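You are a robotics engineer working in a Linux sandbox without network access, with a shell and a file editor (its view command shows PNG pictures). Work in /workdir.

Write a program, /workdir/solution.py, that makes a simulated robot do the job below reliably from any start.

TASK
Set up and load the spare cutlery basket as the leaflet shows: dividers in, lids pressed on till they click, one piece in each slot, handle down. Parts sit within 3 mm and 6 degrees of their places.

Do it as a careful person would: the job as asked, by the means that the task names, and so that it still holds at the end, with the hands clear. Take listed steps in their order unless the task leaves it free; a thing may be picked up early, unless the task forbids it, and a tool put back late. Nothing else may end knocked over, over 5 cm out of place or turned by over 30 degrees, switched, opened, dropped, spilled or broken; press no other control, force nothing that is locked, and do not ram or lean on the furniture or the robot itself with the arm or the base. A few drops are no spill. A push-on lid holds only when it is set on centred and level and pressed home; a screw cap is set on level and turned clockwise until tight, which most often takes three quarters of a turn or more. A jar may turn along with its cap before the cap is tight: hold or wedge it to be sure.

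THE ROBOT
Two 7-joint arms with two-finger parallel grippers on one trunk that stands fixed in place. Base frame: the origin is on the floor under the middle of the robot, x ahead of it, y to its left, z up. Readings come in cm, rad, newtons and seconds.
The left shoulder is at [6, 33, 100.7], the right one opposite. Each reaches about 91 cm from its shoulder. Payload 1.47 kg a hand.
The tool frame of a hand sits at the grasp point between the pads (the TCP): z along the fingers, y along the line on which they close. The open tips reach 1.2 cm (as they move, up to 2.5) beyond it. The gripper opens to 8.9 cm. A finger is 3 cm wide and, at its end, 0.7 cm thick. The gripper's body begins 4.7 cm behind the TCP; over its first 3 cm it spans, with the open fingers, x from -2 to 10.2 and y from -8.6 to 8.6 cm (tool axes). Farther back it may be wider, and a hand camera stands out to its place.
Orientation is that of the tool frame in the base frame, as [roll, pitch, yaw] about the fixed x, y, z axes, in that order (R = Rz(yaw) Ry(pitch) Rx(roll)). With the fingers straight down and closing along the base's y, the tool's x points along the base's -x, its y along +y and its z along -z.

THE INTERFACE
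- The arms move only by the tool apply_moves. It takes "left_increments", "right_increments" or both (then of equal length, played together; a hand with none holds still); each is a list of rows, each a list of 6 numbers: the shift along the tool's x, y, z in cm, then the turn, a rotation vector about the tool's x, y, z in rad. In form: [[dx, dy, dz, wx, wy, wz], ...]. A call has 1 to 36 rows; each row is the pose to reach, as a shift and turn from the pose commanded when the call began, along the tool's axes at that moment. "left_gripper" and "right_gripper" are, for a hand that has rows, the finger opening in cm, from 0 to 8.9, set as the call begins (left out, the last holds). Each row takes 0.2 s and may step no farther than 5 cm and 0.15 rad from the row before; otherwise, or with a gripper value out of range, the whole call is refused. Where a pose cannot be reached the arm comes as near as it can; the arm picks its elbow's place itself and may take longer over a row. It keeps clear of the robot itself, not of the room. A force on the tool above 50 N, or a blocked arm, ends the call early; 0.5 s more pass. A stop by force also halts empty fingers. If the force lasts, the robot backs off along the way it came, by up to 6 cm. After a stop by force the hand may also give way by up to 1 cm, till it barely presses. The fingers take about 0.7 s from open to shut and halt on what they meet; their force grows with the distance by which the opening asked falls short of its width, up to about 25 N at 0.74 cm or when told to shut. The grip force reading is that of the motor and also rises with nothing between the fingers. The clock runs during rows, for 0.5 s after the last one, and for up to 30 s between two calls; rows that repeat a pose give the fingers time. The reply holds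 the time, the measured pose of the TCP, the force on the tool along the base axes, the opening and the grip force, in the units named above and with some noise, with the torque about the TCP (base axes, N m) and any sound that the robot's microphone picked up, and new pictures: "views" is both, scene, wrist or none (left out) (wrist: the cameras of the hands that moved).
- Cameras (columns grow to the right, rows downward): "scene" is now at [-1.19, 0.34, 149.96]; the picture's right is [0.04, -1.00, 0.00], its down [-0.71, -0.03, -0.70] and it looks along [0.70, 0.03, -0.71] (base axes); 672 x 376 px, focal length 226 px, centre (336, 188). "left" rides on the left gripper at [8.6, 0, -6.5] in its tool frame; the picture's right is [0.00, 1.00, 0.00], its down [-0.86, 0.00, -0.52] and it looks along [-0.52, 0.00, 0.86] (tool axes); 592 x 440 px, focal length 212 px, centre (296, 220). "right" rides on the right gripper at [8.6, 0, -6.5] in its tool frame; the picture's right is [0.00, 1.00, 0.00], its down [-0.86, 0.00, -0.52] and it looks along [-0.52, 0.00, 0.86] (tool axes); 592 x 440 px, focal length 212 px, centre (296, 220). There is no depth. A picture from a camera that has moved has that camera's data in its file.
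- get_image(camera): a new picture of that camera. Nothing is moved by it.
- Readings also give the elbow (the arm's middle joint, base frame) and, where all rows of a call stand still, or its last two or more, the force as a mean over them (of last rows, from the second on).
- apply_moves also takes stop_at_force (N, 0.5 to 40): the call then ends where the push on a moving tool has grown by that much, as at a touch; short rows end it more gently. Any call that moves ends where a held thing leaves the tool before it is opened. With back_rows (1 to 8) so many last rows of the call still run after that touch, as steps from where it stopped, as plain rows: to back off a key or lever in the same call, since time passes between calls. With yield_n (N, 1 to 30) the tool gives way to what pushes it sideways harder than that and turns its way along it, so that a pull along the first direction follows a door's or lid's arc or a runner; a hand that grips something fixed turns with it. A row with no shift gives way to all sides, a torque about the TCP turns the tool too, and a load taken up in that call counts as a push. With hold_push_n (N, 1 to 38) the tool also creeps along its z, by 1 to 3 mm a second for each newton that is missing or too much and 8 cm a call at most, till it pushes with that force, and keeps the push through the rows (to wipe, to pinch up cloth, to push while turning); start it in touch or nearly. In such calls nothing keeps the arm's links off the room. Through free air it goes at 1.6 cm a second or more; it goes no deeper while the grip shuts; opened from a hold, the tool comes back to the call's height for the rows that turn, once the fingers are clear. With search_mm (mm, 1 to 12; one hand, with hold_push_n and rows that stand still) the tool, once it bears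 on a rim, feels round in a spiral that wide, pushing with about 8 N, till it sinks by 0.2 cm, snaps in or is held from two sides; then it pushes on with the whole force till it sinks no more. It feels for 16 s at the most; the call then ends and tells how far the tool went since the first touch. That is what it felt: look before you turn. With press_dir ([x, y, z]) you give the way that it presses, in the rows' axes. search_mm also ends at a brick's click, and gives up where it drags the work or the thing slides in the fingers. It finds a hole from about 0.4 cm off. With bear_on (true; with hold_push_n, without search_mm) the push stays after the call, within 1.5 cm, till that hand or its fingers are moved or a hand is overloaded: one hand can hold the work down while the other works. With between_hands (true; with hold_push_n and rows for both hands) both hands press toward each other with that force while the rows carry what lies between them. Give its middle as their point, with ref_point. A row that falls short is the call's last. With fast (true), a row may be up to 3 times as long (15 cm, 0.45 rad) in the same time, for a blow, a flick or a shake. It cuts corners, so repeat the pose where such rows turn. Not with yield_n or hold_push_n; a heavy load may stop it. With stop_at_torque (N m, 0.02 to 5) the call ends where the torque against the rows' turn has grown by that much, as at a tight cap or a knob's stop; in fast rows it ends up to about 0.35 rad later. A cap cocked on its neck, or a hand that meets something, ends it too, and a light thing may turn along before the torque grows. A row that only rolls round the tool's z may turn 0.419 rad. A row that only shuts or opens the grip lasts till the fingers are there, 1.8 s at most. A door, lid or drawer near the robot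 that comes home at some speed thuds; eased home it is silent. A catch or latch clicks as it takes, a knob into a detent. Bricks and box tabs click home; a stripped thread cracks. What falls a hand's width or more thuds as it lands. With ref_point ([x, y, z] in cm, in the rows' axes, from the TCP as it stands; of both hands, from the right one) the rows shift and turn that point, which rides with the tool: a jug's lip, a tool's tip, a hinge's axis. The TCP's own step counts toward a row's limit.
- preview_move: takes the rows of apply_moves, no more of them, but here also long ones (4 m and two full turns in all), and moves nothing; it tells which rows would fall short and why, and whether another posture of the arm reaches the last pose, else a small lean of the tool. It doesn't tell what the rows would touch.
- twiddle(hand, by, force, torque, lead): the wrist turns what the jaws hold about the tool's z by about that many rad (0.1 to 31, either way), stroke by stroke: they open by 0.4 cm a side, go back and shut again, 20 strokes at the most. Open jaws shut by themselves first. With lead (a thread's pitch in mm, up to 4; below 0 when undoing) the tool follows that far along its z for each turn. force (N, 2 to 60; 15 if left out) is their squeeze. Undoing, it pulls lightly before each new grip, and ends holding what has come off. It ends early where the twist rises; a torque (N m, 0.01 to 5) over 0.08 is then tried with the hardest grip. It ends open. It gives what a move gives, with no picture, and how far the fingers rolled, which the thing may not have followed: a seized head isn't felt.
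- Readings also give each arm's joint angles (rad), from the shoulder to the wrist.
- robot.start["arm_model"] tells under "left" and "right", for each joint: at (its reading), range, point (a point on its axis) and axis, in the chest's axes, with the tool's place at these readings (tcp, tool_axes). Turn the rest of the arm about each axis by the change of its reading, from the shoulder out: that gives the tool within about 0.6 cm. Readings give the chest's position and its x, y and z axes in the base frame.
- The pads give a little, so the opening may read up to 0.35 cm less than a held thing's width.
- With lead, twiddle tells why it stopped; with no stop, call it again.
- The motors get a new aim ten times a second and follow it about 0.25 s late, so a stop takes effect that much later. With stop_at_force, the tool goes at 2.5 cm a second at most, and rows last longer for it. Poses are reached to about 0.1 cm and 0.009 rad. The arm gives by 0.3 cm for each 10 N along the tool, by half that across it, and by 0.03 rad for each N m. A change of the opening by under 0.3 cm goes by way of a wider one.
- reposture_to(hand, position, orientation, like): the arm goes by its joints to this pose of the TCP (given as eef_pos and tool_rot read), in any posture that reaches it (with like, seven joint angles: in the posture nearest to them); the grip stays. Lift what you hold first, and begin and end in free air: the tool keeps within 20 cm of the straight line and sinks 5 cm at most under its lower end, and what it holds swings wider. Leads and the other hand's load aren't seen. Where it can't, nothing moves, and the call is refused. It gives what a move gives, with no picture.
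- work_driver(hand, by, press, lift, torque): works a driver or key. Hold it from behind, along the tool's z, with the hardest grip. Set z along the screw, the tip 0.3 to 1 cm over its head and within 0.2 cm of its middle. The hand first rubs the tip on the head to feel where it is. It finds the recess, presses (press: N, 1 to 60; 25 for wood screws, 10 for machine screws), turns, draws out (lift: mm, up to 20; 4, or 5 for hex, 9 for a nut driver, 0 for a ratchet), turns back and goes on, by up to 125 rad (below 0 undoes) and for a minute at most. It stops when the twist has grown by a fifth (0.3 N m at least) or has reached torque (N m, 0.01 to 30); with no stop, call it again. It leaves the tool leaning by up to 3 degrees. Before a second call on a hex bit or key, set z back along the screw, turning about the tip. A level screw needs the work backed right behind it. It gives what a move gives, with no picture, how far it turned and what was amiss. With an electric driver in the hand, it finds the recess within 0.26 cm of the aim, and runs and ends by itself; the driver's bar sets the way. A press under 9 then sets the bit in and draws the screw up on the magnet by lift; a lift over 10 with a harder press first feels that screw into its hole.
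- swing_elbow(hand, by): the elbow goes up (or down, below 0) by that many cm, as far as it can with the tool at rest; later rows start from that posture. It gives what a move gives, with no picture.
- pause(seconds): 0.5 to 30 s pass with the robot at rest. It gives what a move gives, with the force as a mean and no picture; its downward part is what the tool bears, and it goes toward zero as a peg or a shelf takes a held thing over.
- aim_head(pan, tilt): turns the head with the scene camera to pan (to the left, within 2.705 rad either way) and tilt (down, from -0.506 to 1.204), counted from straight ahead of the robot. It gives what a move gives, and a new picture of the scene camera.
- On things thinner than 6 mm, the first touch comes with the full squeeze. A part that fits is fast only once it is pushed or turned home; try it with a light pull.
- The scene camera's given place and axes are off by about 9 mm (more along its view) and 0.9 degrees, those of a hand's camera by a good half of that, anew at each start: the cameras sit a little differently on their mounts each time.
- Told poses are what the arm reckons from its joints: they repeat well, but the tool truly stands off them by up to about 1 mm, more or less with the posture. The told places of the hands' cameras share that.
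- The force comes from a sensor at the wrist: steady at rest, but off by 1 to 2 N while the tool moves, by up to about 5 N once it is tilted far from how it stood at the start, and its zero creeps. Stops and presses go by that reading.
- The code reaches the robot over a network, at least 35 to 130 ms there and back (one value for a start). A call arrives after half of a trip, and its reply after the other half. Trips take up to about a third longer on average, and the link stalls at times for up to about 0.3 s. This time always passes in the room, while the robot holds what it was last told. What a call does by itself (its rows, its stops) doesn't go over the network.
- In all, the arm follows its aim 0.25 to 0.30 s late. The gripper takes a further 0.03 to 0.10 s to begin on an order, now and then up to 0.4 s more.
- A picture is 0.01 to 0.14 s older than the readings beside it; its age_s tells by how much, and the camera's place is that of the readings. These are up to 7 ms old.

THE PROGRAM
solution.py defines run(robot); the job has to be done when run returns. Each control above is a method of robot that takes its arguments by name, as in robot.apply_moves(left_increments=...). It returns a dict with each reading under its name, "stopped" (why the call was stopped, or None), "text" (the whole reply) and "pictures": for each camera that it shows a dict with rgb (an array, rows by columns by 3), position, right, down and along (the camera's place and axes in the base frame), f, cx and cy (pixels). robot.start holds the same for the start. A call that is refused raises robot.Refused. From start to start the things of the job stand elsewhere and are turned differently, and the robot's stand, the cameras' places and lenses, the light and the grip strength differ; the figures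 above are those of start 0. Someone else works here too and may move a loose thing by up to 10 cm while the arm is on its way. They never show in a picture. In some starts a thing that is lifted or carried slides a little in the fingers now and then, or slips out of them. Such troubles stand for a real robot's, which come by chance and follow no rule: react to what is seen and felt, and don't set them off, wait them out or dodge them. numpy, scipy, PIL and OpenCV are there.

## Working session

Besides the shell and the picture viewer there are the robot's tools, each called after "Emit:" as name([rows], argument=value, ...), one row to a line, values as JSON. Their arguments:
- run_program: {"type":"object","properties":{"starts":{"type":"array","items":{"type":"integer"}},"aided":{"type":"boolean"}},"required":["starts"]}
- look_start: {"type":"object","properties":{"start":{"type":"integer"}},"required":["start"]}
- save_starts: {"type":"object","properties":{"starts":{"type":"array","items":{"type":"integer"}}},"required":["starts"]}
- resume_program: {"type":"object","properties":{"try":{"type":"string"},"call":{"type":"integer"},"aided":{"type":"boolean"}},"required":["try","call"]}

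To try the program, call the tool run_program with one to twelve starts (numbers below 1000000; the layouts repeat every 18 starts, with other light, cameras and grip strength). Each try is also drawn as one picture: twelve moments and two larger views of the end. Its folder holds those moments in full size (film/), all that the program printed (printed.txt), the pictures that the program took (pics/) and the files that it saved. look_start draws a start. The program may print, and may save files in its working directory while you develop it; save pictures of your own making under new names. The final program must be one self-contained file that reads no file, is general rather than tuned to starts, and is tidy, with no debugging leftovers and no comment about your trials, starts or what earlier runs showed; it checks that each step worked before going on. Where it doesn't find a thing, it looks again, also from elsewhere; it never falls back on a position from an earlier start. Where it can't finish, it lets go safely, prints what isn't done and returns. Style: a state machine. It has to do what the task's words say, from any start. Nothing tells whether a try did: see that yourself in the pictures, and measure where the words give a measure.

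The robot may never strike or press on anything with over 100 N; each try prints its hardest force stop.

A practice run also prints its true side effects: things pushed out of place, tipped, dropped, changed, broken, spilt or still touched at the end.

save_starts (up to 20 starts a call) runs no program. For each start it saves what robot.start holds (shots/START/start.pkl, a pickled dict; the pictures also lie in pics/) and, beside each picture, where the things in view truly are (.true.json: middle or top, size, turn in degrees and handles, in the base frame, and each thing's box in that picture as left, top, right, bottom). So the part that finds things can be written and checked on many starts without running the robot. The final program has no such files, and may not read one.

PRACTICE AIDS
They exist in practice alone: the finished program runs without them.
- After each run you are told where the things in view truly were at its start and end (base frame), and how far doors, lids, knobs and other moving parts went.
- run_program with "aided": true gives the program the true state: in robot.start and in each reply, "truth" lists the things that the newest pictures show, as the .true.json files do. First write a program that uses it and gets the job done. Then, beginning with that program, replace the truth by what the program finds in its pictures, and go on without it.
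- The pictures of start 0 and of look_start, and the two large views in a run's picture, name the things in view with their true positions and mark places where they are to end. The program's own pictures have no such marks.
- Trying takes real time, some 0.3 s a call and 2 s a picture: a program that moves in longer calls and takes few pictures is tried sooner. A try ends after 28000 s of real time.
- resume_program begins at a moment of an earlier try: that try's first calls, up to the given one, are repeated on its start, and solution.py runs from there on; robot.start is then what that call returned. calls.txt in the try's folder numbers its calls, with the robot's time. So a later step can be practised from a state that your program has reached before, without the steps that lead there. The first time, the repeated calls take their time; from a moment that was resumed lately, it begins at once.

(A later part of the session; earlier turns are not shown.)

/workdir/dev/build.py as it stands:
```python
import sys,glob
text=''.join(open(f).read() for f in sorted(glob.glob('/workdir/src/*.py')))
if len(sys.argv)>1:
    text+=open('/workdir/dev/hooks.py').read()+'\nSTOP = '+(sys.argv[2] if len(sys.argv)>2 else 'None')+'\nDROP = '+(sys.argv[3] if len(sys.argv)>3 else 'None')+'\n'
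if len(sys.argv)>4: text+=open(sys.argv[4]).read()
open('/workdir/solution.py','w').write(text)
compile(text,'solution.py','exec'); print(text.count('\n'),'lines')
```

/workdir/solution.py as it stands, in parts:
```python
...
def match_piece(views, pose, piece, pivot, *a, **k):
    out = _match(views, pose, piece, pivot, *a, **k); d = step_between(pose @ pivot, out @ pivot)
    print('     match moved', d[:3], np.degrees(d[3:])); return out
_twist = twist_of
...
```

```bash
cd /workdir; python3 dev/tl.py 035_start181 124 133 v | cut -c1-150; python3 dev/tl.py 032_start182 140 148 v | cut -c1-150; for s in 179 181 170; do awk '/^== /{p=($2=="insert_piece")} p' runs/035_start$s/log.txt | grep "fit dinner\|fit cake\|twist\|match" | sed 's/ at .*//' | tr -s ' ' | tr '\n' ';' | sed 's/match moved//g; s/fit [a-z]* fork share//g'; echo; done; python3 dev/build.py; awk 'length>120' solution.py; cp -r src tmp/src_036
```

```text
  124 t308 l app 1 [61.5, 2.73, 89.04] F [-0.8, 1.2, 1.7] w 4.42
  125 t310 r rep  [34.89, -44.24, 105.31] F [-0.3, 0.0, 0.3] w 2.4
  126 t312 l app 3 [61.45, 2.72, 94.07] F [-0.6, 1.5, 1.9] w 4.42
  127 t315 l rep  [50.8, 27.72, 92.6] F [1.1, -0.3, -0.5] w 4.42
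  128 t317 l app 4 [50.82, 27.76, 87.5] F [1.0, 0.1, -0.1] w 4.42
     T slotted lid [50.5, 35.0, 75.9] 3.0 0 [74.8, 77.0]
 fit lid share 0.86 at [50.48 35.01 74.9 ] [-0.25 -0.09 92.95]
 fit lid share 0.88 at [50.48 35.01 74.91] [-0.24 -0.11 92.95]
  130 t319 l app 4 [50.86, 27.67, 81.5] F [0.9, -0.1, 0.0] w 4.42
  131 t321 l app 9 [50.94, 27.72, 78.52] F [0.7, 0.3, 0.7] w 4.42
  132 t322 l app 1 [50.89, 27.71, 78.55] F [0.6, -0.4, 0.0] w 0.0
lid 1: the fingers did not get hold of the lid
 plan left [ 45.56 -12.84 75.06 -0.43 0.4 91.97] cost 3.06 (180, np.int64(0), np.False_)
== pick lid 3 (call 140
  141 t332 l app 1 [34.92, 44.24, 105.3] F [-0.5, -0.1, 0.1] w 4.4
  142 t336 r rep  [34.88, -44.22, 105.26] F [0.3, 0.4, -0.1] w 3.4
  143 t339 l rep  [45.32, -5.44, 87.67] F [-0.1, 0.2, 0.0] w 4.4
 fit lid share 0.88 at [ 45.62 -12.87 75.04] [-0.08 0.54 91.9 ]
 fit lid share 0.86 at [ 45.62 -12.87 75.06] [ 0.08 -0.5 -88.1 ]
  145 t341 l app 4 [45.4, -5.62, 81.65] F [0.1, 0.2, 0.2] w 4.4
  146 t344 l app 9 [45.34, -5.57, 78.63] F [-0.2, 0.0, 0.2] w 4.4
  147 t345 l app 1 [45.33, -5.58, 78.63] F [-0.2, 0.2, 0.0] w 0.0
lid 3: the fingers did not get hold of the lid
  [-0.15 0. -0. ] [0. 0. 0.];  0.89 moved [-0. -0.01 -0.01] [ 0. -0.12 0.06]; twist -0.0;  [-0.15 0. -0. ] [0. 0. 0.];  0.91 moved [-0. -0.02 -0.01] [ 0. -0.13 -0.41]; twist -1.9;  [0. 0. 0.] [0. 0. 0.];  0.96 moved [ 0. -0.03 -0.01] [ 0. -0.49 -0.26]; twist -0.8;  [0. 0. 0.] [-0. -0. -0.8];  0.84 moved [-0. 0.06 -0.01] [-0. -0.17 0.84]; twist -1.2;  [-0.15 0. 0. ] [0. 0. 0.];  0.88 moved [-0. -0.04 -0. ] [ 0. 0.07 -0.37]; twist 1.0;  [0.15 0. 0. ] [-0. 1. -0.];  0.89 moved [-0. 0.05 -0.01] [-0. -0.42 0.25]; twist -1.6;  [0. 0. 0.] [-0. 1. 0.];  0.95 moved [ 0. -0.09 -0.01] [ 0. -0.28 -0.34]; twist -0.4;  [-0.15 -0.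 0. ] [ 0. 0. -0.8];  0.91 moved [-0. 0.03 -0.01] [-0. -0.28 0.54]; twist -1.9;
  [0. 0. 0.] [0. 1. 0.];  0.93 moved [-0. 0.01 -0.01] [-0. -0.43 -0.08]; twist -0.6;  [0. 0. 0.] [0. 0. 0.];  1.00 moved [-0. -0.03 -0.01] [-0. -0.07 0.25]; twist -2.0;  [-0.15 0. 0. ] [ 0. -2. -0.];  0.96 moved [-0. -0.01 -0. ] [ 0. -0.18 0.22]; twist 0.7;  [0. 0. 0.] [0. 0. 0.];  0.86 moved [-0. 0.02 -0.01] [ 0. -0.12 0.26]; twist 0.7;  [0.15 0. 0. ] [-0. 1. 0.];  0.93 moved [-0. 0.01 -0.01] [ 0. -0.41 0.17]; twist -0.2;  [0. 0. 0.] [0. 0. 0.];  0.91 moved [-0. 0.06 -0. ] [-0. -0.12 0.54]; twist -2.0;  [-0.15 0. 0. ] [ 0. -1. -0.];  0.93 moved [ 0. -0.04 0. ] [-0. -0.02 -0.15]; twist -4.6;  [0. 0. 0.] [ 0. 0. -0.8];  0.85 moved [-0. -0.02 -0. ] [0. 0.22 0.36]; twist -0.6;
  [-0.15 -0. 0. ] [0. 0. 0.];  0.93 moved [-0. 0.01 -0.01] [-0. -0.22 -0.06]; twist 0.6;  [0. 0. 0.] [0. 0. 0.];  0.98 moved [-0. 0.01 -0.01] [0. 0.09 0.21]; twist 0.6;  [0.15 0. 0. ] [ 0. 1. -0.8];  0.91 moved [-0. 0.03 -0.01] [ 0. -0.53 0.67]; twist -0.6;  [-0.15 0. 0. ] [0. 0. 0.];  0.81 moved [-0. 0.09 -0.01] [-0. -0.22 0.85]; twist -0.7;  [0. 0. 0.] [ 0. 1. -0.8];  0.95 moved [-0. -0.01 -0.01] [-0. -0.44 0.32]; twist 1.2;  [0. 0. 0.] [0. 0. 0.];  0.77 moved [-0. 0.04 -0.01] [-0. -0.33 0.61]; twist 0.6;  [0. 0. 0.] [0. 0. 0.];  0.77 moved [-0. 0.1 -0.01] [-0. -0.47 0.48]; twist -0.4;  [0. 0. 0.] [0. 0. 0.];  0.92 moved [ 0. -0.06 -0. ] [-0. -0.19 -0. ]; twist -0.4;  [0. 0. 0.] [0. 0. 0.];  0.74 moved [-0. 0.01 -0. ] [-0. -0.07 -0.07]; twist -0.3;
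2170 lines
```

Emit:
run_program(starts=[183,184,185,186,187,188,189,190,191,192,193,194])

```text
start 183: the program ran to its end; ended at 1252 s after 625 calls; force stops 0; side effects: none; picture: runs/036_start183/film.png
truly, at the start (base frame, cm): basket divider middle [48.0, -5.3, 78.4], turned -90.0 degrees; basket divider middle [48.0, -10.5, 78.4], turned -90.0 degrees; basket divider middle [48.0, -15.7, 78.4], turned -90.0 degrees; dinner fork middle [63.3, 31.0, 76.2], turned -90.0 degrees; dinner fork middle [63.3, 26.6, 76.2], turned -90.0 degrees; dinner fork middle [63.3, 22.2, 76.2], turned -90.0 degrees; soup spoon middle [63.0, 17.4, 76.1], turned -90.0 degrees; soup spoon middle [63.0, 12.3, 76.1], turned -90.0 degrees; soup spoon middle [63.0, 7.2, 76.1], turned -90.0 degrees; cake fork middle [61.1, -28.8, 76.2], turned -90.0 degrees; cake fork middle [61.1, -33.2, 76.2], turned -90.0 degrees; cake fork middle [61.1, -37.6, 76.2], turned -90.0 degrees; coffee spoon middle [60.9, -42.1, 76.2], turned -90.0 degrees; coffee spoon middle [60.9, -46.5, 76.2], turned -90.0 degrees; coffee spoon middle [60.9, -50.9, 76.2], turned -90.0 degrees; slotted lid middle [45.5, 25.0, 75.9], turned 3.0 degrees
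truly, at the end (base frame, cm): basket divider middle [64.5, -6.2, 78.8], turned -90.0 degrees; basket divider middle [64.4, -12.2, 78.8], turned -90.0 degrees; basket divider middle [64.5, -18.2, 78.8], turned -90.0 degrees; dinner fork middle [67.6, -3.2, 85.0], turned -90.0 degrees; dinner fork middle [64.4, -3.2, 85.0], turned -93.0 degrees; dinner fork middle [61.0, -3.3, 85.0], turned -90.0 degrees; soup spoon middle [67.9, -9.3, 84.7], turned -90.0 degrees; soup spoon middle [64.6, -9.3, 84.7], turned -90.0 degrees; soup spoon middle [61.2, -9.2, 84.7], turned -90.0 degrees; cake fork middle [67.6, -15.4, 82.8], turned -90.0 degrees; cake fork middle [64.3, -15.3, 82.8], turned -90.0 degrees; cake fork middle [61.0, -15.2, 82.8], turned -90.0 degrees; coffee spoon middle [67.7, -21.2, 82.6], turned -90.0 degrees; coffee spoon middle [64.4, -21.3, 82.6], turned -91.0 degrees; coffee spoon middle [61.1, -21.2, 82.6], turned -89.0 degrees; slotted lid middle [64.4, -3.3, 83.7], turned -90.0 degrees
The basket is set up and loaded.

start 184: the program ran to its end; ended at 1522 s after 733 calls; force stops 0; side effects: none; picture: runs/036_start184/film.png
truly, at the start (base frame, cm): basket divider middle [63.0, -0.3, 78.4], turned -90.0 degrees; basket divider middle [63.0, -5.5, 78.4], turned -90.0 degrees; basket divider middle [63.0, -10.7, 78.4], turned -90.0 degrees; dinner fork middle [78.3, 36.0, 76.2], turned -90.0 degrees; dinner fork middle [78.3, 31.6, 76.2], turned -90.0 degrees; dinner fork middle [78.3, 27.2, 76.2], turned -90.0 degrees; soup spoon middle [78.0, 22.4, 76.1], turned -90.0 degrees; soup spoon middle [78.0, 17.3, 76.1], turned -90.0 degrees; soup spoon middle [78.0, 12.2, 76.1], turned -90.0 degrees; cake fork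 middle [76.1, -23.8, 76.2], turned -90.0 degrees; cake fork middle [76.1, -28.2, 76.2], turned -90.0 degrees; cake fork middle [76.1, -32.6, 76.2], turned -90.0 degrees; coffee spoon middle [75.9, -37.1, 76.2], turned -90.0 degrees; coffee spoon middle [75.9, -41.5, 76.2], turned -90.0 degrees; coffee spoon middle [75.9, -45.9, 76.2], turned -90.0 degrees; slotted lid middle [61.9, 37.8, 75.9], turned 161.0 degrees
truly, at the end (base frame, cm): basket divider middle [79.5, -0.8, 78.8], turned -90.0 degrees; basket divider middle [79.6, -6.9, 78.8], turned -90.0 degrees; basket divider middle [79.6, -12.9, 78.8], turned -89.0 degrees; dinner fork middle [82.8, 2.2, 85.0], turned -90.0 degrees; dinner fork middle [79.4, 2.1, 85.0], turned -88.0 degrees; dinner fork middle [76.1, 2.2, 85.0], turned -90.0 degrees; soup spoon middle [83.0, -3.8, 84.7], turned -89.0 degrees; soup spoon middle [79.7, -3.8, 84.7], turned -90.0 degrees; soup spoon middle [76.4, -3.9, 84.7], turned -90.0 degrees; cake fork middle [82.9, -9.8, 82.8], turned -90.0 degrees; cake fork middle [79.5, -9.9, 82.8], turned -90.0 degrees; cake fork middle [76.2, -9.8, 82.8], turned -90.0 degrees; coffee spoon middle [83.0, -15.9, 82.6], turned -90.0 degrees; coffee spoon middle [79.6, -15.8, 82.6], turned -90.0 degrees; coffee spoon middle [76.4, -16.0, 82.6], turned -88.0 degrees; slotted lid middle [79.5, 2.1, 83.7], turned 90.0 degrees
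coffee spoon 3: the part slipped out of the fingers
coffee spoon 3: the part slipped out of the fingers
The basket is set up and loaded.

start 185: the program ran to its end; ended at 1192 s after 602 calls; force stops 0; side effects: none; picture: runs/036_start185/film.png
truly, at the start (base frame, cm): basket divider middle [48.0, 9.7, 78.4], turned -90.0 degrees; basket divider middle [48.0, 4.5, 78.4], turned -90.0 degrees; basket divider middle [48.0, -0.7, 78.4], turned -90.0 degrees; dinner fork middle [63.3, 46.0, 76.2], turned -90.0 degrees; dinner fork middle [63.3, 41.6, 76.2], turned -90.0 degrees; dinner fork middle [63.3, 37.2, 76.2], turned -90.0 degrees; soup spoon middle [63.0, 32.4, 76.1], turned -90.0 degrees; soup spoon middle [63.0, 27.3, 76.1], turned -90.0 degrees; soup spoon middle [63.0, 22.2, 76.1], turned -90.0 degrees; cake fork middle [61.1, -13.8, 76.2], turned -90.0 degrees; cake fork middle [61.1, -18.2, 76.2], turned -90.0 degrees; cake fork middle [61.1, -22.6, 76.2], turned -90.0 degrees; coffee spoon middle [60.9, -27.1, 76.2], turned -90.0 degrees; coffee spoon middle [60.9, -31.5, 76.2], turned -90.0 degrees; coffee spoon middle [60.9, -35.9, 76.2], turned -90.0 degrees; slotted lid middle [43.2, 48.1, 75.9], turned -180.0 degrees
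truly, at the end (base frame, cm): basket divider middle [64.4, 8.5, 78.8], turned -90.0 degrees; basket divider middle [64.4, 2.5, 78.8], turned -90.0 degrees; basket divider middle [64.4, -3.4, 78.8], turned -90.0 degrees; dinner fork middle [67.6, 11.7, 85.0], turned -90.0 degrees; dinner fork middle [64.3, 11.7, 85.0], turned -90.0 degrees; dinner fork middle [61.0, 11.7, 85.0], turned -90.0 degrees; soup spoon middle [67.9, 5.5, 84.7], turned -90.0 degrees; soup spoon middle [64.4, 5.7, 84.7], turned -90.0 degrees; soup spoon middle [61.3, 5.7, 84.7], turned -90.0 degrees; cake fork middle [67.7, -0.3, 82.8], turned -90.0 degrees; cake fork middle [64.4, -0.4, 82.8], turned -90.0 degrees; cake fork middle [61.0, -0.4, 82.8], turned -91.0 degrees; coffee spoon middle [67.7, -6.3, 82.6], turned -90.0 degrees; coffee spoon middle [64.4, -6.3, 82.6], turned -90.0 degrees; coffee spoon middle [61.1, -6.3, 82.6], turned -90.0 degrees; slotted lid middle [64.3, 11.6, 83.7], turned -90.0 degrees
The basket is set up and loaded.

start 186: the program ran to its end; ended at 1224 s after 599 calls; force stops 0; side effects: none; picture: runs/036_start186/film.png
truly, at the start (base frame, cm): basket divider middle [43.0, -0.3, 78.4], turned -90.0 degrees; basket divider middle [43.0, -5.5, 78.4], turned -90.0 degrees; basket divider middle [43.0, -10.7, 78.4], turned -90.0 degrees; dinner fork middle [58.3, 36.0, 76.2], turned -90.0 degrees; dinner fork middle [58.3, 31.6, 76.2], turned -90.0 degrees; dinner fork middle [58.3, 27.2, 76.2], turned -90.0 degrees; soup spoon middle [58.0, 22.4, 76.1], turned -90.0 degrees; soup spoon middle [58.0, 17.3, 76.1], turned -90.0 degrees; soup spoon middle [58.0, 12.2, 76.1], turned -90.0 degrees; cake fork middle [56.1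, -23.8, 76.2], turned -90.0 degrees; cake fork middle [56.1, -28.2, 76.2], turned -90.0 degrees; cake fork middle [56.1, -32.6, 76.2], turned -90.0 degrees; coffee spoon middle [55.9, -37.1, 76.2], turned -90.0 degrees; coffee spoon middle [55.9, -41.5, 76.2], turned -90.0 degrees; coffee spoon middle [55.9, -45.9, 76.2], turned -90.0 degrees; slotted lid middle [42.8, 36.3, 75.9], turned 12.0 degrees
truly, at the end (base frame, cm): basket divider middle [59.5, -1.3, 78.8], turned -90.0 degrees; basket divider middle [59.4, -7.3, 78.8], turned -90.0 degrees; basket divider middle [59.4, -13.3, 78.8], turned -90.0 degrees; dinner fork middle [62.7, 1.8, 85.0], turned -90.0 degrees; dinner fork middle [59.3, 1.8, 85.0], turned -90.0 degrees; dinner fork middle [56.0, 1.8, 85.0], turned -90.0 degrees; soup spoon middle [62.9, -4.3, 84.7], turned -90.0 degrees; soup spoon middle [59.5, -4.2, 84.7], turned -91.0 degrees; soup spoon middle [56.2, -4.3, 84.7], turned -90.0 degrees; cake fork middle [62.8, -10.4, 82.8], turned -90.0 degrees; cake fork middle [59.5, -10.3, 82.8], turned -90.0 degrees; cake fork middle [56.1, -10.4, 82.8], turned -93.0 degrees; coffee spoon middle [62.7, -16.4, 82.6], turned -90.0 degrees; coffee spoon middle [59.4, -16.4, 82.6], turned -90.0 degrees; coffee spoon middle [56.2, -16.4, 82.6], turned -90.0 degrees; slotted lid middle [59.4, 1.7, 83.7], turned -90.0 degrees
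The basket is set up and loaded.

start 187: the program ran to its end; ended at 1199 s after 608 calls; force stops 0; side effects: none; picture: runs/036_start187/film.png
truly, at the start (base frame, cm): basket divider middle [53.0, -0.3, 78.4], turned -90.0 degrees; basket divider middle [53.0, -5.5, 78.4], turned -90.0 degrees; basket divider middle [53.0, -10.7, 78.4], turned -90.0 degrees; dinner fork middle [68.3, 36.0, 76.2], turned -90.0 degrees; dinner fork middle [68.3, 31.6, 76.2], turned -90.0 degrees; dinner fork middle [68.3, 27.2, 76.2], turned -90.0 degrees; soup spoon middle [68.0, 22.4, 76.1], turned -90.0 degrees; soup spoon middle [68.0, 17.3, 76.1], turned -90.0 degrees; soup spoon middle [68.0, 12.2, 76.1], turned -90.0 degrees; cake fork middle [66.1, -23.8, 76.2], turned -90.0 degrees; cake fork middle [66.1, -28.2, 76.2], turned -90.0 degrees; cake fork middle [66.1, -32.6, 76.2], turned -90.0 degrees; coffee spoon middle [65.9, -37.1, 76.2], turned -90.0 degrees; coffee spoon middle [65.9, -41.5, 76.2], turned -90.0 degrees; coffee spoon middle [65.9, -45.9, 76.2], turned -90.0 degrees; slotted lid middle [62.9, 48.4, 75.1], turned -127.0 degrees
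truly, at the end (base frame, cm): basket divider middle [69.5, -1.4, 78.8], turned -90.0 degrees; basket divider middle [69.5, -7.4, 78.8], turned -90.0 degrees; basket divider middle [69.5, -13.4, 78.8], turned -90.0 degrees; dinner fork middle [72.8, 1.7, 85.0], turned -89.0 degrees; dinner fork middle [69.5, 1.7, 85.0], turned -90.0 degrees; dinner fork middle [66.2, 1.7, 85.0], turned -90.0 degrees; soup spoon middle [73.0, -4.3, 84.7], turned -90.0 degrees; soup spoon middle [69.6, -4.3, 84.7], turned -90.0 degrees; soup spoon middle [66.3, -4.3, 84.7], turned -90.0 degrees; cake fork middle [72.8, -10.5, 82.8], turned -90.0 degrees; cake fork middle [69.5, -10.5, 82.8], turned -90.0 degrees; cake fork middle [66.1, -10.3, 82.8], turned -90.0 degrees; coffee spoon middle [72.7, -16.5, 82.6], turned -91.0 degrees; coffee spoon middle [69.5, -16.3, 82.6], turned -90.0 degrees; coffee spoon middle [66.2, -16.4, 82.6], turned -90.0 degrees; slotted lid middle [69.4, 1.6, 83.7], turned -90.0 degrees
The basket is set up and loaded.

start 188: the program ran to its end; ended at 1562 s after 763 calls; force stops 0; side effects: none; picture: runs/036_start188/film.png
truly, at the start (base frame, cm): basket divider middle [48.0, -10.3, 78.4], turned -90.0 degrees; basket divider middle [48.0, -15.5, 78.4], turned -90.0 degrees; basket divider middle [48.0, -20.7, 78.4], turned -90.0 degrees; dinner fork middle [63.3, 26.0, 76.2], turned -90.0 degrees; dinner fork middle [63.3, 21.6, 76.2], turned -90.0 degrees; dinner fork middle [63.3, 17.2, 76.2], turned -90.0 degrees; soup spoon middle [63.0, 12.4, 76.1], turned -90.0 degrees; soup spoon middle [63.0, 7.3, 76.1], turned -90.0 degrees; soup spoon middle [63.0, 2.2, 76.1], turned -90.0 degrees; cake fork middle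 [61.1, -33.8, 76.2], turned -90.0 degrees; cake fork middle [61.1, -38.2, 76.2], turned -90.0 degrees; cake fork middle [61.1, -42.6, 76.2], turned -90.0 degrees; coffee spoon middle [60.9, -47.1, 76.2], turned -90.0 degrees; coffee spoon middle [60.9, -51.5, 76.2], turned -90.0 degrees; coffee spoon middle [60.9, -55.9, 76.2], turned -90.0 degrees; slotted lid middle [48.3, 28.3, 75.9], turned 174.0 degrees
truly, at the end (base frame, cm): basket divider middle [64.5, -11.4, 78.8], turned -90.0 degrees; basket divider middle [64.5, -17.3, 78.8], turned -90.0 degrees; basket divider middle [64.5, -23.4, 78.8], turned -90.0 degrees; dinner fork middle [67.7, -8.3, 85.0], turned -90.0 degrees; dinner fork middle [64.3, -8.3, 85.0], turned -90.0 degrees; dinner fork middle [61.1, -8.3, 85.0], turned -90.0 degrees; soup spoon middle [67.8, -14.4, 84.7], turned -90.0 degrees; soup spoon middle [64.5, -14.3, 84.7], turned -90.0 degrees; soup spoon middle [61.3, -14.3, 84.7], turned -90.0 degrees; cake fork middle [67.7, -20.4, 82.8], turned -90.0 degrees; cake fork middle [64.4, -20.4, 82.8], turned -92.0 degrees; cake fork middle [61.1, -20.3, 82.8], turned -90.0 degrees; coffee spoon middle [67.8, -26.3, 82.6], turned -90.0 degrees; coffee spoon middle [64.4, -26.3, 82.6], turned -90.0 degrees; coffee spoon middle [61.2, -26.3, 82.6], turned -89.0 degrees; slotted lid middle [64.4, -8.4, 83.7], turned 90.0 degrees
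cake fork 3: the left arm found no free way
cake fork 3: the left arm found no free way
cake fork 3: the left arm found no free way
cake fork 3: the left arm found no free way
cake fork 3: the right arm fell short
The basket is set up and loaded.

start 189: the program ran to its end; ended at 1375 s after 671 calls; force stops 0; side effects: none; picture: runs/036_start189/film.png
truly, at the start (base frame, cm): basket divider middle [58.0, 4.7, 78.4], turned -90.0 degrees; basket divider middle [58.0, -0.5, 78.4], turned -90.0 degrees; basket divider middle [58.0, -5.7, 78.4], turned -90.0 degrees; dinner fork middle [73.3, 41.0, 76.2], turned -90.0 degrees; dinner fork middle [73.3, 36.6, 76.2], turned -90.0 degrees; dinner fork middle [73.3, 32.2, 76.2], turned -90.0 degrees; soup spoon middle [73.0, 27.4, 76.1], turned -90.0 degrees; soup spoon middle [73.0, 22.3, 76.1], turned -90.0 degrees; soup spoon middle [73.0, 17.2, 76.1], turned -90.0 degrees; cake fork middle [71.1, -18.8, 76.2], turned -90.0 degrees; cake fork middle [71.1, -23.2, 76.2], turned -90.0 degrees; cake fork middle [71.1, -27.6, 76.2], turned -90.0 degrees; coffee spoon middle [70.9, -32.1, 76.2], turned -90.0 degrees; coffee spoon middle [70.9, -36.5, 76.2], turned -90.0 degrees; coffee spoon middle [70.9, -40.9, 76.2], turned -90.0 degrees; slotted lid middle [54.6, 43.3, 75.9], turned 130.0 degrees
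truly, at the end (base frame, cm): basket divider middle [74.3, 3.5, 78.8], turned -90.0 degrees; basket divider middle [74.4, -2.4, 78.8], turned -90.0 degrees; basket divider middle [74.5, -8.5, 78.8], turned -90.0 degrees; dinner fork middle [77.6, 6.6, 85.0], turned -90.0 degrees; dinner fork middle [74.3, 6.6, 85.0], turned -90.0 degrees; dinner fork middle [71.0, 6.6, 85.0], turned -89.0 degrees; soup spoon middle [77.8, 0.6, 84.7], turned -90.0 degrees; soup spoon middle [74.6, 0.5, 84.7], turned -90.0 degrees; soup spoon middle [71.3, 0.5, 84.7], turned -90.0 degrees; cake fork middle [77.8, -5.5, 82.8], turned -90.0 degrees; cake fork middle [74.3, -5.5, 82.8], turned -90.0 degrees; cake fork middle [71.0, -5.4, 82.8], turned -90.0 degrees; coffee spoon middle [77.7, -11.4, 82.6], turned -91.0 degrees; coffee spoon middle [74.4, -11.4, 82.6], turned -91.0 degrees; coffee spoon middle [71.2, -11.6, 82.6], turned -89.0 degrees; slotted lid middle [74.4, 6.5, 83.7], turned 90.0 degrees
coffee spoon 2: the handle does not go into its slot
The basket is set up and loaded.

start 190: the program ran to its end; ended at 1462 s after 736 calls; force stops 0; side effects: none; picture: runs/036_start190/film.png
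truly, at the start (base frame, cm): basket divider middle [48.0, -5.3, 78.4], turned -90.0 degrees; basket divider middle [48.0, -10.5, 78.4], turned -90.0 degrees; basket divider middle [48.0, -15.7, 78.4], turned -90.0 degrees; dinner fork middle [63.3, 31.0, 76.2], turned -90.0 degrees; dinner fork middle [63.3, 26.6, 76.2], turned -90.0 degrees; dinner fork middle [63.3, 22.2, 76.2], turned -90.0 degrees; soup spoon middle [63.0, 17.4, 76.1], turned -90.0 degrees; soup spoon middle [63.0, 12.3, 76.1], turned -90.0 degrees; soup spoon middle [63.0, 7.2, 76.1], turned -90.0 degrees; cake fork middle [61.1, -28.8, 76.2], turned -90.0 degrees; cake fork middle [61.1, -33.2, 76.2], turned -90.0 degrees; cake fork middle [61.1, -37.6, 76.2], turned -90.0 degrees; coffee spoon middle [60.9, -42.1, 76.2], turned -90.0 degrees; coffee spoon middle [60.9, -46.5, 76.2], turned -90.0 degrees; coffee spoon middle [60.9, -50.9, 76.2], turned -90.0 degrees; slotted lid middle [45.5, 25.0, 75.9], turned 3.0 degrees
truly, at the end (base frame, cm): basket divider middle [64.4, -6.2, 78.8], turned -90.0 degrees; basket divider middle [64.4, -12.2, 78.8], turned -90.0 degrees; basket divider middle [64.5, -18.2, 78.8], turned -90.0 degrees; dinner fork middle [67.6, -3.2, 85.0], turned -86.0 degrees; dinner fork middle [64.3, -3.2, 85.0], turned -89.0 degrees; dinner fork middle [61.0, -3.2, 85.0], turned -89.0 degrees; soup spoon middle [67.8, -9.2, 84.7], turned -89.0 degrees; soup spoon middle [64.5, -9.2, 84.7], turned -90.0 degrees; soup spoon middle [61.2, -9.3, 84.7], turned -91.0 degrees; cake fork middle [67.7, -15.3, 82.8], turned -90.0 degrees; cake fork middle [64.3, -15.3, 82.8], turned -90.0 degrees; cake fork middle [61.1, -15.2, 82.8], turned -90.0 degrees; coffee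 spoon middle [67.8, -21.2, 82.6], turned -90.0 degrees; coffee spoon middle [64.5, -21.3, 82.6], turned -90.0 degrees; coffee spoon middle [61.2, -21.3, 82.6], turned -88.0 degrees; slotted lid middle [64.3, -3.3, 83.7], turned -90.0 degrees
dinner fork 1: the part slipped out of the fingers
coffee spoon 1: the right arm fell short
coffee spoon 1: the right arm fell short
coffee spoon 1: the right arm fell short
coffee spoon 1: reposture_to was refused: it found no way there; nothing moved
coffee spoon 1: the fingers met something above the coffee spoon
The basket is set up and loaded.

start 191: the program ran to its end; ended at 1350 s after 655 calls; force stops 0; side effects: none; picture: runs/036_start191/film.png
truly, at the start (base frame, cm): basket divider middle [48.0, -5.3, 78.4], turned -90.0 degrees; basket divider middle [48.0, -10.5, 78.4], turned -90.0 degrees; basket divider middle [48.0, -15.7, 78.4], turned -90.0 degrees; dinner fork middle [63.3, 31.0, 76.2], turned -90.0 degrees; dinner fork middle [63.3, 26.6, 76.2], turned -90.0 degrees; dinner fork middle [63.3, 22.2, 76.2], turned -90.0 degrees; soup spoon middle [63.0, 17.4, 76.1], turned -90.0 degrees; soup spoon middle [63.0, 12.3, 76.1], turned -90.0 degrees; soup spoon middle [63.0, 7.2, 76.1], turned -90.0 degrees; cake fork middle [61.1, -28.8, 76.2], turned -90.0 degrees; cake fork middle [61.1, -33.2, 76.2], turned -90.0 degrees; cake fork middle [61.1, -37.6, 76.2], turned -90.0 degrees; coffee spoon middle [60.9, -42.1, 76.2], turned -90.0 degrees; coffee spoon middle [60.9, -46.5, 76.2], turned -90.0 degrees; coffee spoon middle [60.9, -50.9, 76.2], turned -90.0 degrees; slotted lid middle [44.2, 27.2, 75.9], turned 47.0 degrees
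truly, at the end (base frame, cm): basket divider middle [64.5, -6.5, 78.8], turned -90.0 degrees; basket divider middle [64.4, -12.5, 78.8], turned -90.0 degrees; basket divider middle [64.4, -18.5, 78.8], turned -90.0 degrees; dinner fork middle [67.6, -3.4, 85.0], turned -90.0 degrees; dinner fork middle [64.3, -3.4, 85.0], turned -90.0 degrees; dinner fork middle [61.1, -3.5, 85.0], turned -90.0 degrees; soup spoon middle [67.9, -9.5, 84.7], turned -90.0 degrees; soup spoon middle [64.5, -9.6, 84.7], turned -95.0 degrees; soup spoon middle [61.3, -9.4, 84.7], turned -90.0 degrees; cake fork middle [67.7, -15.5, 82.8], turned -90.0 degrees; cake fork middle [64.4, -15.5, 82.8], turned -90.0 degrees; cake fork middle [61.1, -15.5, 82.8], turned -90.0 degrees; coffee spoon middle [67.7, -21.5, 82.6], turned -91.0 degrees; coffee spoon middle [64.5, -21.4, 82.6], turned -90.0 degrees; coffee spoon middle [61.1, -21.5, 82.6], turned -88.0 degrees; slotted lid middle [64.4, -3.5, 83.7], turned -90.0 degrees
coffee spoon 1: the part slipped out of the fingers
The basket is set up and loaded.

start 192: the program ran to its end; ended at 1307 s after 654 calls; force stops 0; side effects: none; picture: runs/036_start192/film.png
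truly, at the start (base frame, cm): basket divider middle [48.0, 4.7, 78.4], turned -90.0 degrees; basket divider middle [48.0, -0.5, 78.4], turned -90.0 degrees; basket divider middle [48.0, -5.7, 78.4], turned -90.0 degrees; dinner fork middle [63.3, 41.0, 76.2], turned -90.0 degrees; dinner fork middle [63.3, 36.6, 76.2], turned -90.0 degrees; dinner fork middle [63.3, 32.2, 76.2], turned -90.0 degrees; soup spoon middle [63.0, 27.4, 76.1], turned -90.0 degrees; soup spoon middle [63.0, 22.3, 76.1], turned -90.0 degrees; soup spoon middle [63.0, 17.2, 76.1], turned -90.0 degrees; cake fork middle [61.1, -18.8, 76.2], turned -90.0 degrees; cake fork middle [61.1, -23.2, 76.2], turned -90.0 degrees; cake fork middle [61.1, -27.6, 76.2], turned -90.0 degrees; coffee spoon middle [60.9, -32.1, 76.2], turned -90.0 degrees; coffee spoon middle [60.9, -36.5, 76.2], turned -90.0 degrees; coffee spoon middle [60.9, -40.9, 76.2], turned -90.0 degrees; slotted lid middle [44.0, 44.8, 75.8], turned 46.0 degrees
truly, at the end (base frame, cm): basket divider middle [64.4, 3.4, 78.8], turned -90.0 degrees; basket divider middle [64.5, -2.6, 78.8], turned -90.0 degrees; basket divider middle [64.5, -8.6, 78.8], turned -90.0 degrees; dinner fork middle [61.0, 6.5, 85.0], turned -90.0 degrees; dinner fork middle [67.8, 6.5, 85.0], turned -89.0 degrees; dinner fork middle [64.3, 6.5, 85.0], turned -90.0 degrees; soup spoon middle [67.9, 0.4, 84.7], turned -90.0 degrees; soup spoon middle [64.6, 0.4, 84.7], turned -90.0 degrees; soup spoon middle [61.2, 0.4, 84.7], turned -90.0 degrees; cake fork middle [67.6, -5.6, 82.8], turned -91.0 degrees; cake fork middle [64.3, -5.7, 82.8], turned -90.0 degrees; cake fork middle [61.0, -5.5, 82.8], turned -90.0 degrees; coffee spoon middle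 [67.7, -11.5, 82.6], turned -90.0 degrees; coffee spoon middle [64.4, -11.7, 82.6], turned -91.0 degrees; coffee spoon middle [61.1, -11.5, 82.6], turned -90.0 degrees; slotted lid middle [64.4, 6.4, 83.7], turned -90.0 degrees
lid 2: the part slipped out of the fingers
dinner fork 1: the part slipped out of the fingers
The basket is set up and loaded.

start 193: the program ran to its end; ended at 1182 s after 595 calls; force stops 0; side effects: none; picture: runs/036_start193/film.png
truly, at the start (base frame, cm): basket divider middle [43.0, 4.7, 78.4], turned -90.0 degrees; basket divider middle [43.0, -0.5, 78.4], turned -90.0 degrees; basket divider middle [43.0, -5.7, 78.4], turned -90.0 degrees; dinner fork middle [58.3, 41.0, 76.2], turned -90.0 degrees; dinner fork middle [58.3, 36.6, 76.2], turned -90.0 degrees; dinner fork middle [58.3, 32.2, 76.2], turned -90.0 degrees; soup spoon middle [58.0, 27.4, 76.1], turned -90.0 degrees; soup spoon middle [58.0, 22.3, 76.1], turned -90.0 degrees; soup spoon middle [58.0, 17.2, 76.1], turned -90.0 degrees; cake fork middle [56.1, -18.8, 76.2], turned -90.0 degrees; cake fork middle [56.1, -23.2, 76.2], turned -90.0 degrees; cake fork middle [56.1, -27.6, 76.2], turned -90.0 degrees; coffee spoon middle [55.9, -32.1, 76.2], turned -90.0 degrees; coffee spoon middle [55.9, -36.5, 76.2], turned -90.0 degrees; coffee spoon middle [55.9, -40.9, 76.2], turned -90.0 degrees; slotted lid middle [40.5, 35.0, 75.9], turned 3.0 degrees
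truly, at the end (base frame, cm): basket divider middle [59.4, 3.7, 78.8], turned -90.0 degrees; basket divider middle [59.4, -2.3, 78.8], turned -90.0 degrees; basket divider middle [59.4, -8.3, 78.8], turned -90.0 degrees; dinner fork middle [62.8, 6.8, 85.0], turned -90.0 degrees; dinner fork middle [59.5, 6.8, 85.0], turned -90.0 degrees; dinner fork middle [56.1, 6.8, 85.0], turned -90.0 degrees; soup spoon middle [62.9, 0.7, 84.7], turned -90.0 degrees; soup spoon middle [59.5, 0.7, 84.7], turned -91.0 degrees; soup spoon middle [56.3, 0.8, 84.7], turned -90.0 degrees; cake fork middle [62.7, -5.3, 82.8], turned -90.0 degrees; cake fork middle [59.3, -5.3, 82.8], turned -90.0 degrees; cake fork middle [56.0, -5.4, 82.8], turned -91.0 degrees; coffee spoon middle [62.7, -11.2, 82.6], turned -90.0 degrees; coffee spoon middle [59.3, -11.3, 82.6], turned -90.0 degrees; coffee spoon middle [56.1, -11.4, 82.6], turned -89.0 degrees; slotted lid middle [59.4, 6.7, 83.8], turned -90.0 degrees
The basket is set up and loaded.

start 194: the program ran to its end; ended at 1190 s after 609 calls; force stops 0; side effects: none; picture: runs/036_start194/film.png
truly, at the start (base frame, cm): basket divider middle [48.0, 9.7, 78.4], turned -90.0 degrees; basket divider middle [48.0, 4.5, 78.4], turned -90.0 degrees; basket divider middle [48.0, -0.7, 78.4], turned -90.0 degrees; dinner fork middle [63.3, 46.0, 76.2], turned -90.0 degrees; dinner fork middle [63.3, 41.6, 76.2], turned -90.0 degrees; dinner fork middle [63.3, 37.2, 76.2], turned -90.0 degrees; soup spoon middle [63.0, 32.4, 76.1], turned -90.0 degrees; soup spoon middle [63.0, 27.3, 76.1], turned -90.0 degrees; soup spoon middle [63.0, 22.2, 76.1], turned -90.0 degrees; cake fork middle [61.1,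 -13.8, 76.2], turned -90.0 degrees; cake fork middle [61.1, -18.2, 76.2], turned -90.0 degrees; cake fork middle [61.1, -22.6, 76.2], turned -90.0 degrees; coffee spoon middle [60.9, -27.1, 76.2], turned -90.0 degrees; coffee spoon middle [60.9, -31.5, 76.2], turned -90.0 degrees; coffee spoon middle [60.9, -35.9, 76.2], turned -90.0 degrees; slotted lid middle [43.0, 43.2, 75.9], turned 157.0 degrees
truly, at the end (base frame, cm): basket divider middle [64.4, 8.8, 78.8], turned -90.0 degrees; basket divider middle [64.5, 2.7, 78.8], turned -90.0 degrees; basket divider middle [64.5, -3.2, 78.8], turned -90.0 degrees; dinner fork middle [67.8, 11.8, 85.0], turned -90.0 degrees; dinner fork middle [64.4, 11.8, 85.0], turned -90.0 degrees; dinner fork middle [61.0, 11.8, 85.0], turned -90.0 degrees; soup spoon middle [67.9, 5.8, 84.7], turned -90.0 degrees; soup spoon middle [64.6, 5.8, 84.7], turned -90.0 degrees; soup spoon middle [61.3, 5.8, 84.7], turned -90.0 degrees; cake fork middle [67.6, -0.3, 82.8], turned -90.0 degrees; cake fork middle [64.4, -0.3, 82.8], turned -90.0 degrees; cake fork middle [61.1, -0.2, 82.8], turned -89.0 degrees; coffee spoon middle [67.7, -6.2, 82.6], turned -90.0 degrees; coffee spoon middle [64.4, -6.2, 82.6], turned -90.0 degrees; coffee spoon middle [61.1, -6.2, 82.6], turned -88.0 degrees; slotted lid middle [64.4, 11.8, 83.8], turned -90.0 degrees
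The basket is set up and loaded.
```

```bash
cd /workdir && wc -l solution.py && grep -n "pickle\|import os\|os\.\|truth\|imwrite\|\.save(" solution.py; grep -n "open(" solution.py | grep -v "\.open(" ; grep -n "^import\|^from" solution.py; grep -n -i "start [0-9]\|trial\|earlier run\|debug\|batch" solution.py; cat tmp/last.py; ls runs | tail -14
```

```text
2170 solution.py
1291:    def open(self, opening):
5:from collections import namedtuple
6:from contextlib import suppress
7:from enum import Enum, auto
8:from functools import lru_cache
9:from itertools import product
11:import cv2
12:import numpy as np
13:from scipy.optimize import least_squares
14:from scipy.spatial.transform import Rotation
import sys; sys.path.insert(0,'dev')
from lib import *
ims=[]
for d in sys.argv[1:]:
    fs=sorted(glob.glob(f'runs/{d}/pics/*.png'))
    fs=[f for f in fs if 'scene' not in f]
    im=Image.open(fs[-1]).convert('RGB').crop((120,40,472,400)).resize((704,720),Image.BICUBIC); ImageDraw.Draw(im).text((4,4),d,fill=(255,255,0)); ims.append(im)
stack(ims,'tmp/last.png',2)
035_start179
035_start181
036_start183
036_start184
036_start185
036_start186
036_start187
036_start188
036_start189
036_start190
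036_start191
036_start192
036_start193
036_start194
```

```bash
cd /workdir && python3 tmp/last.py 036_start183 036_start184 036_start185 036_start186 036_start187 036_start188 && cp tmp/last.png tmp/last_a.png && python3 tmp/last.py 036_start189 036_start190 036_start191 036_start192 036_start193 036_start194 && cp tmp/last.png tmp/last_b.png; ls -la tmp/last_a.png tmp/last_b.png
```

```text
-rw-r--r-- 1 agent agent 2762581 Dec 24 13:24 tmp/last_a.png
-rw-r--r-- 1 agent agent 3051159 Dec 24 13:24 tmp/last_b.png
```

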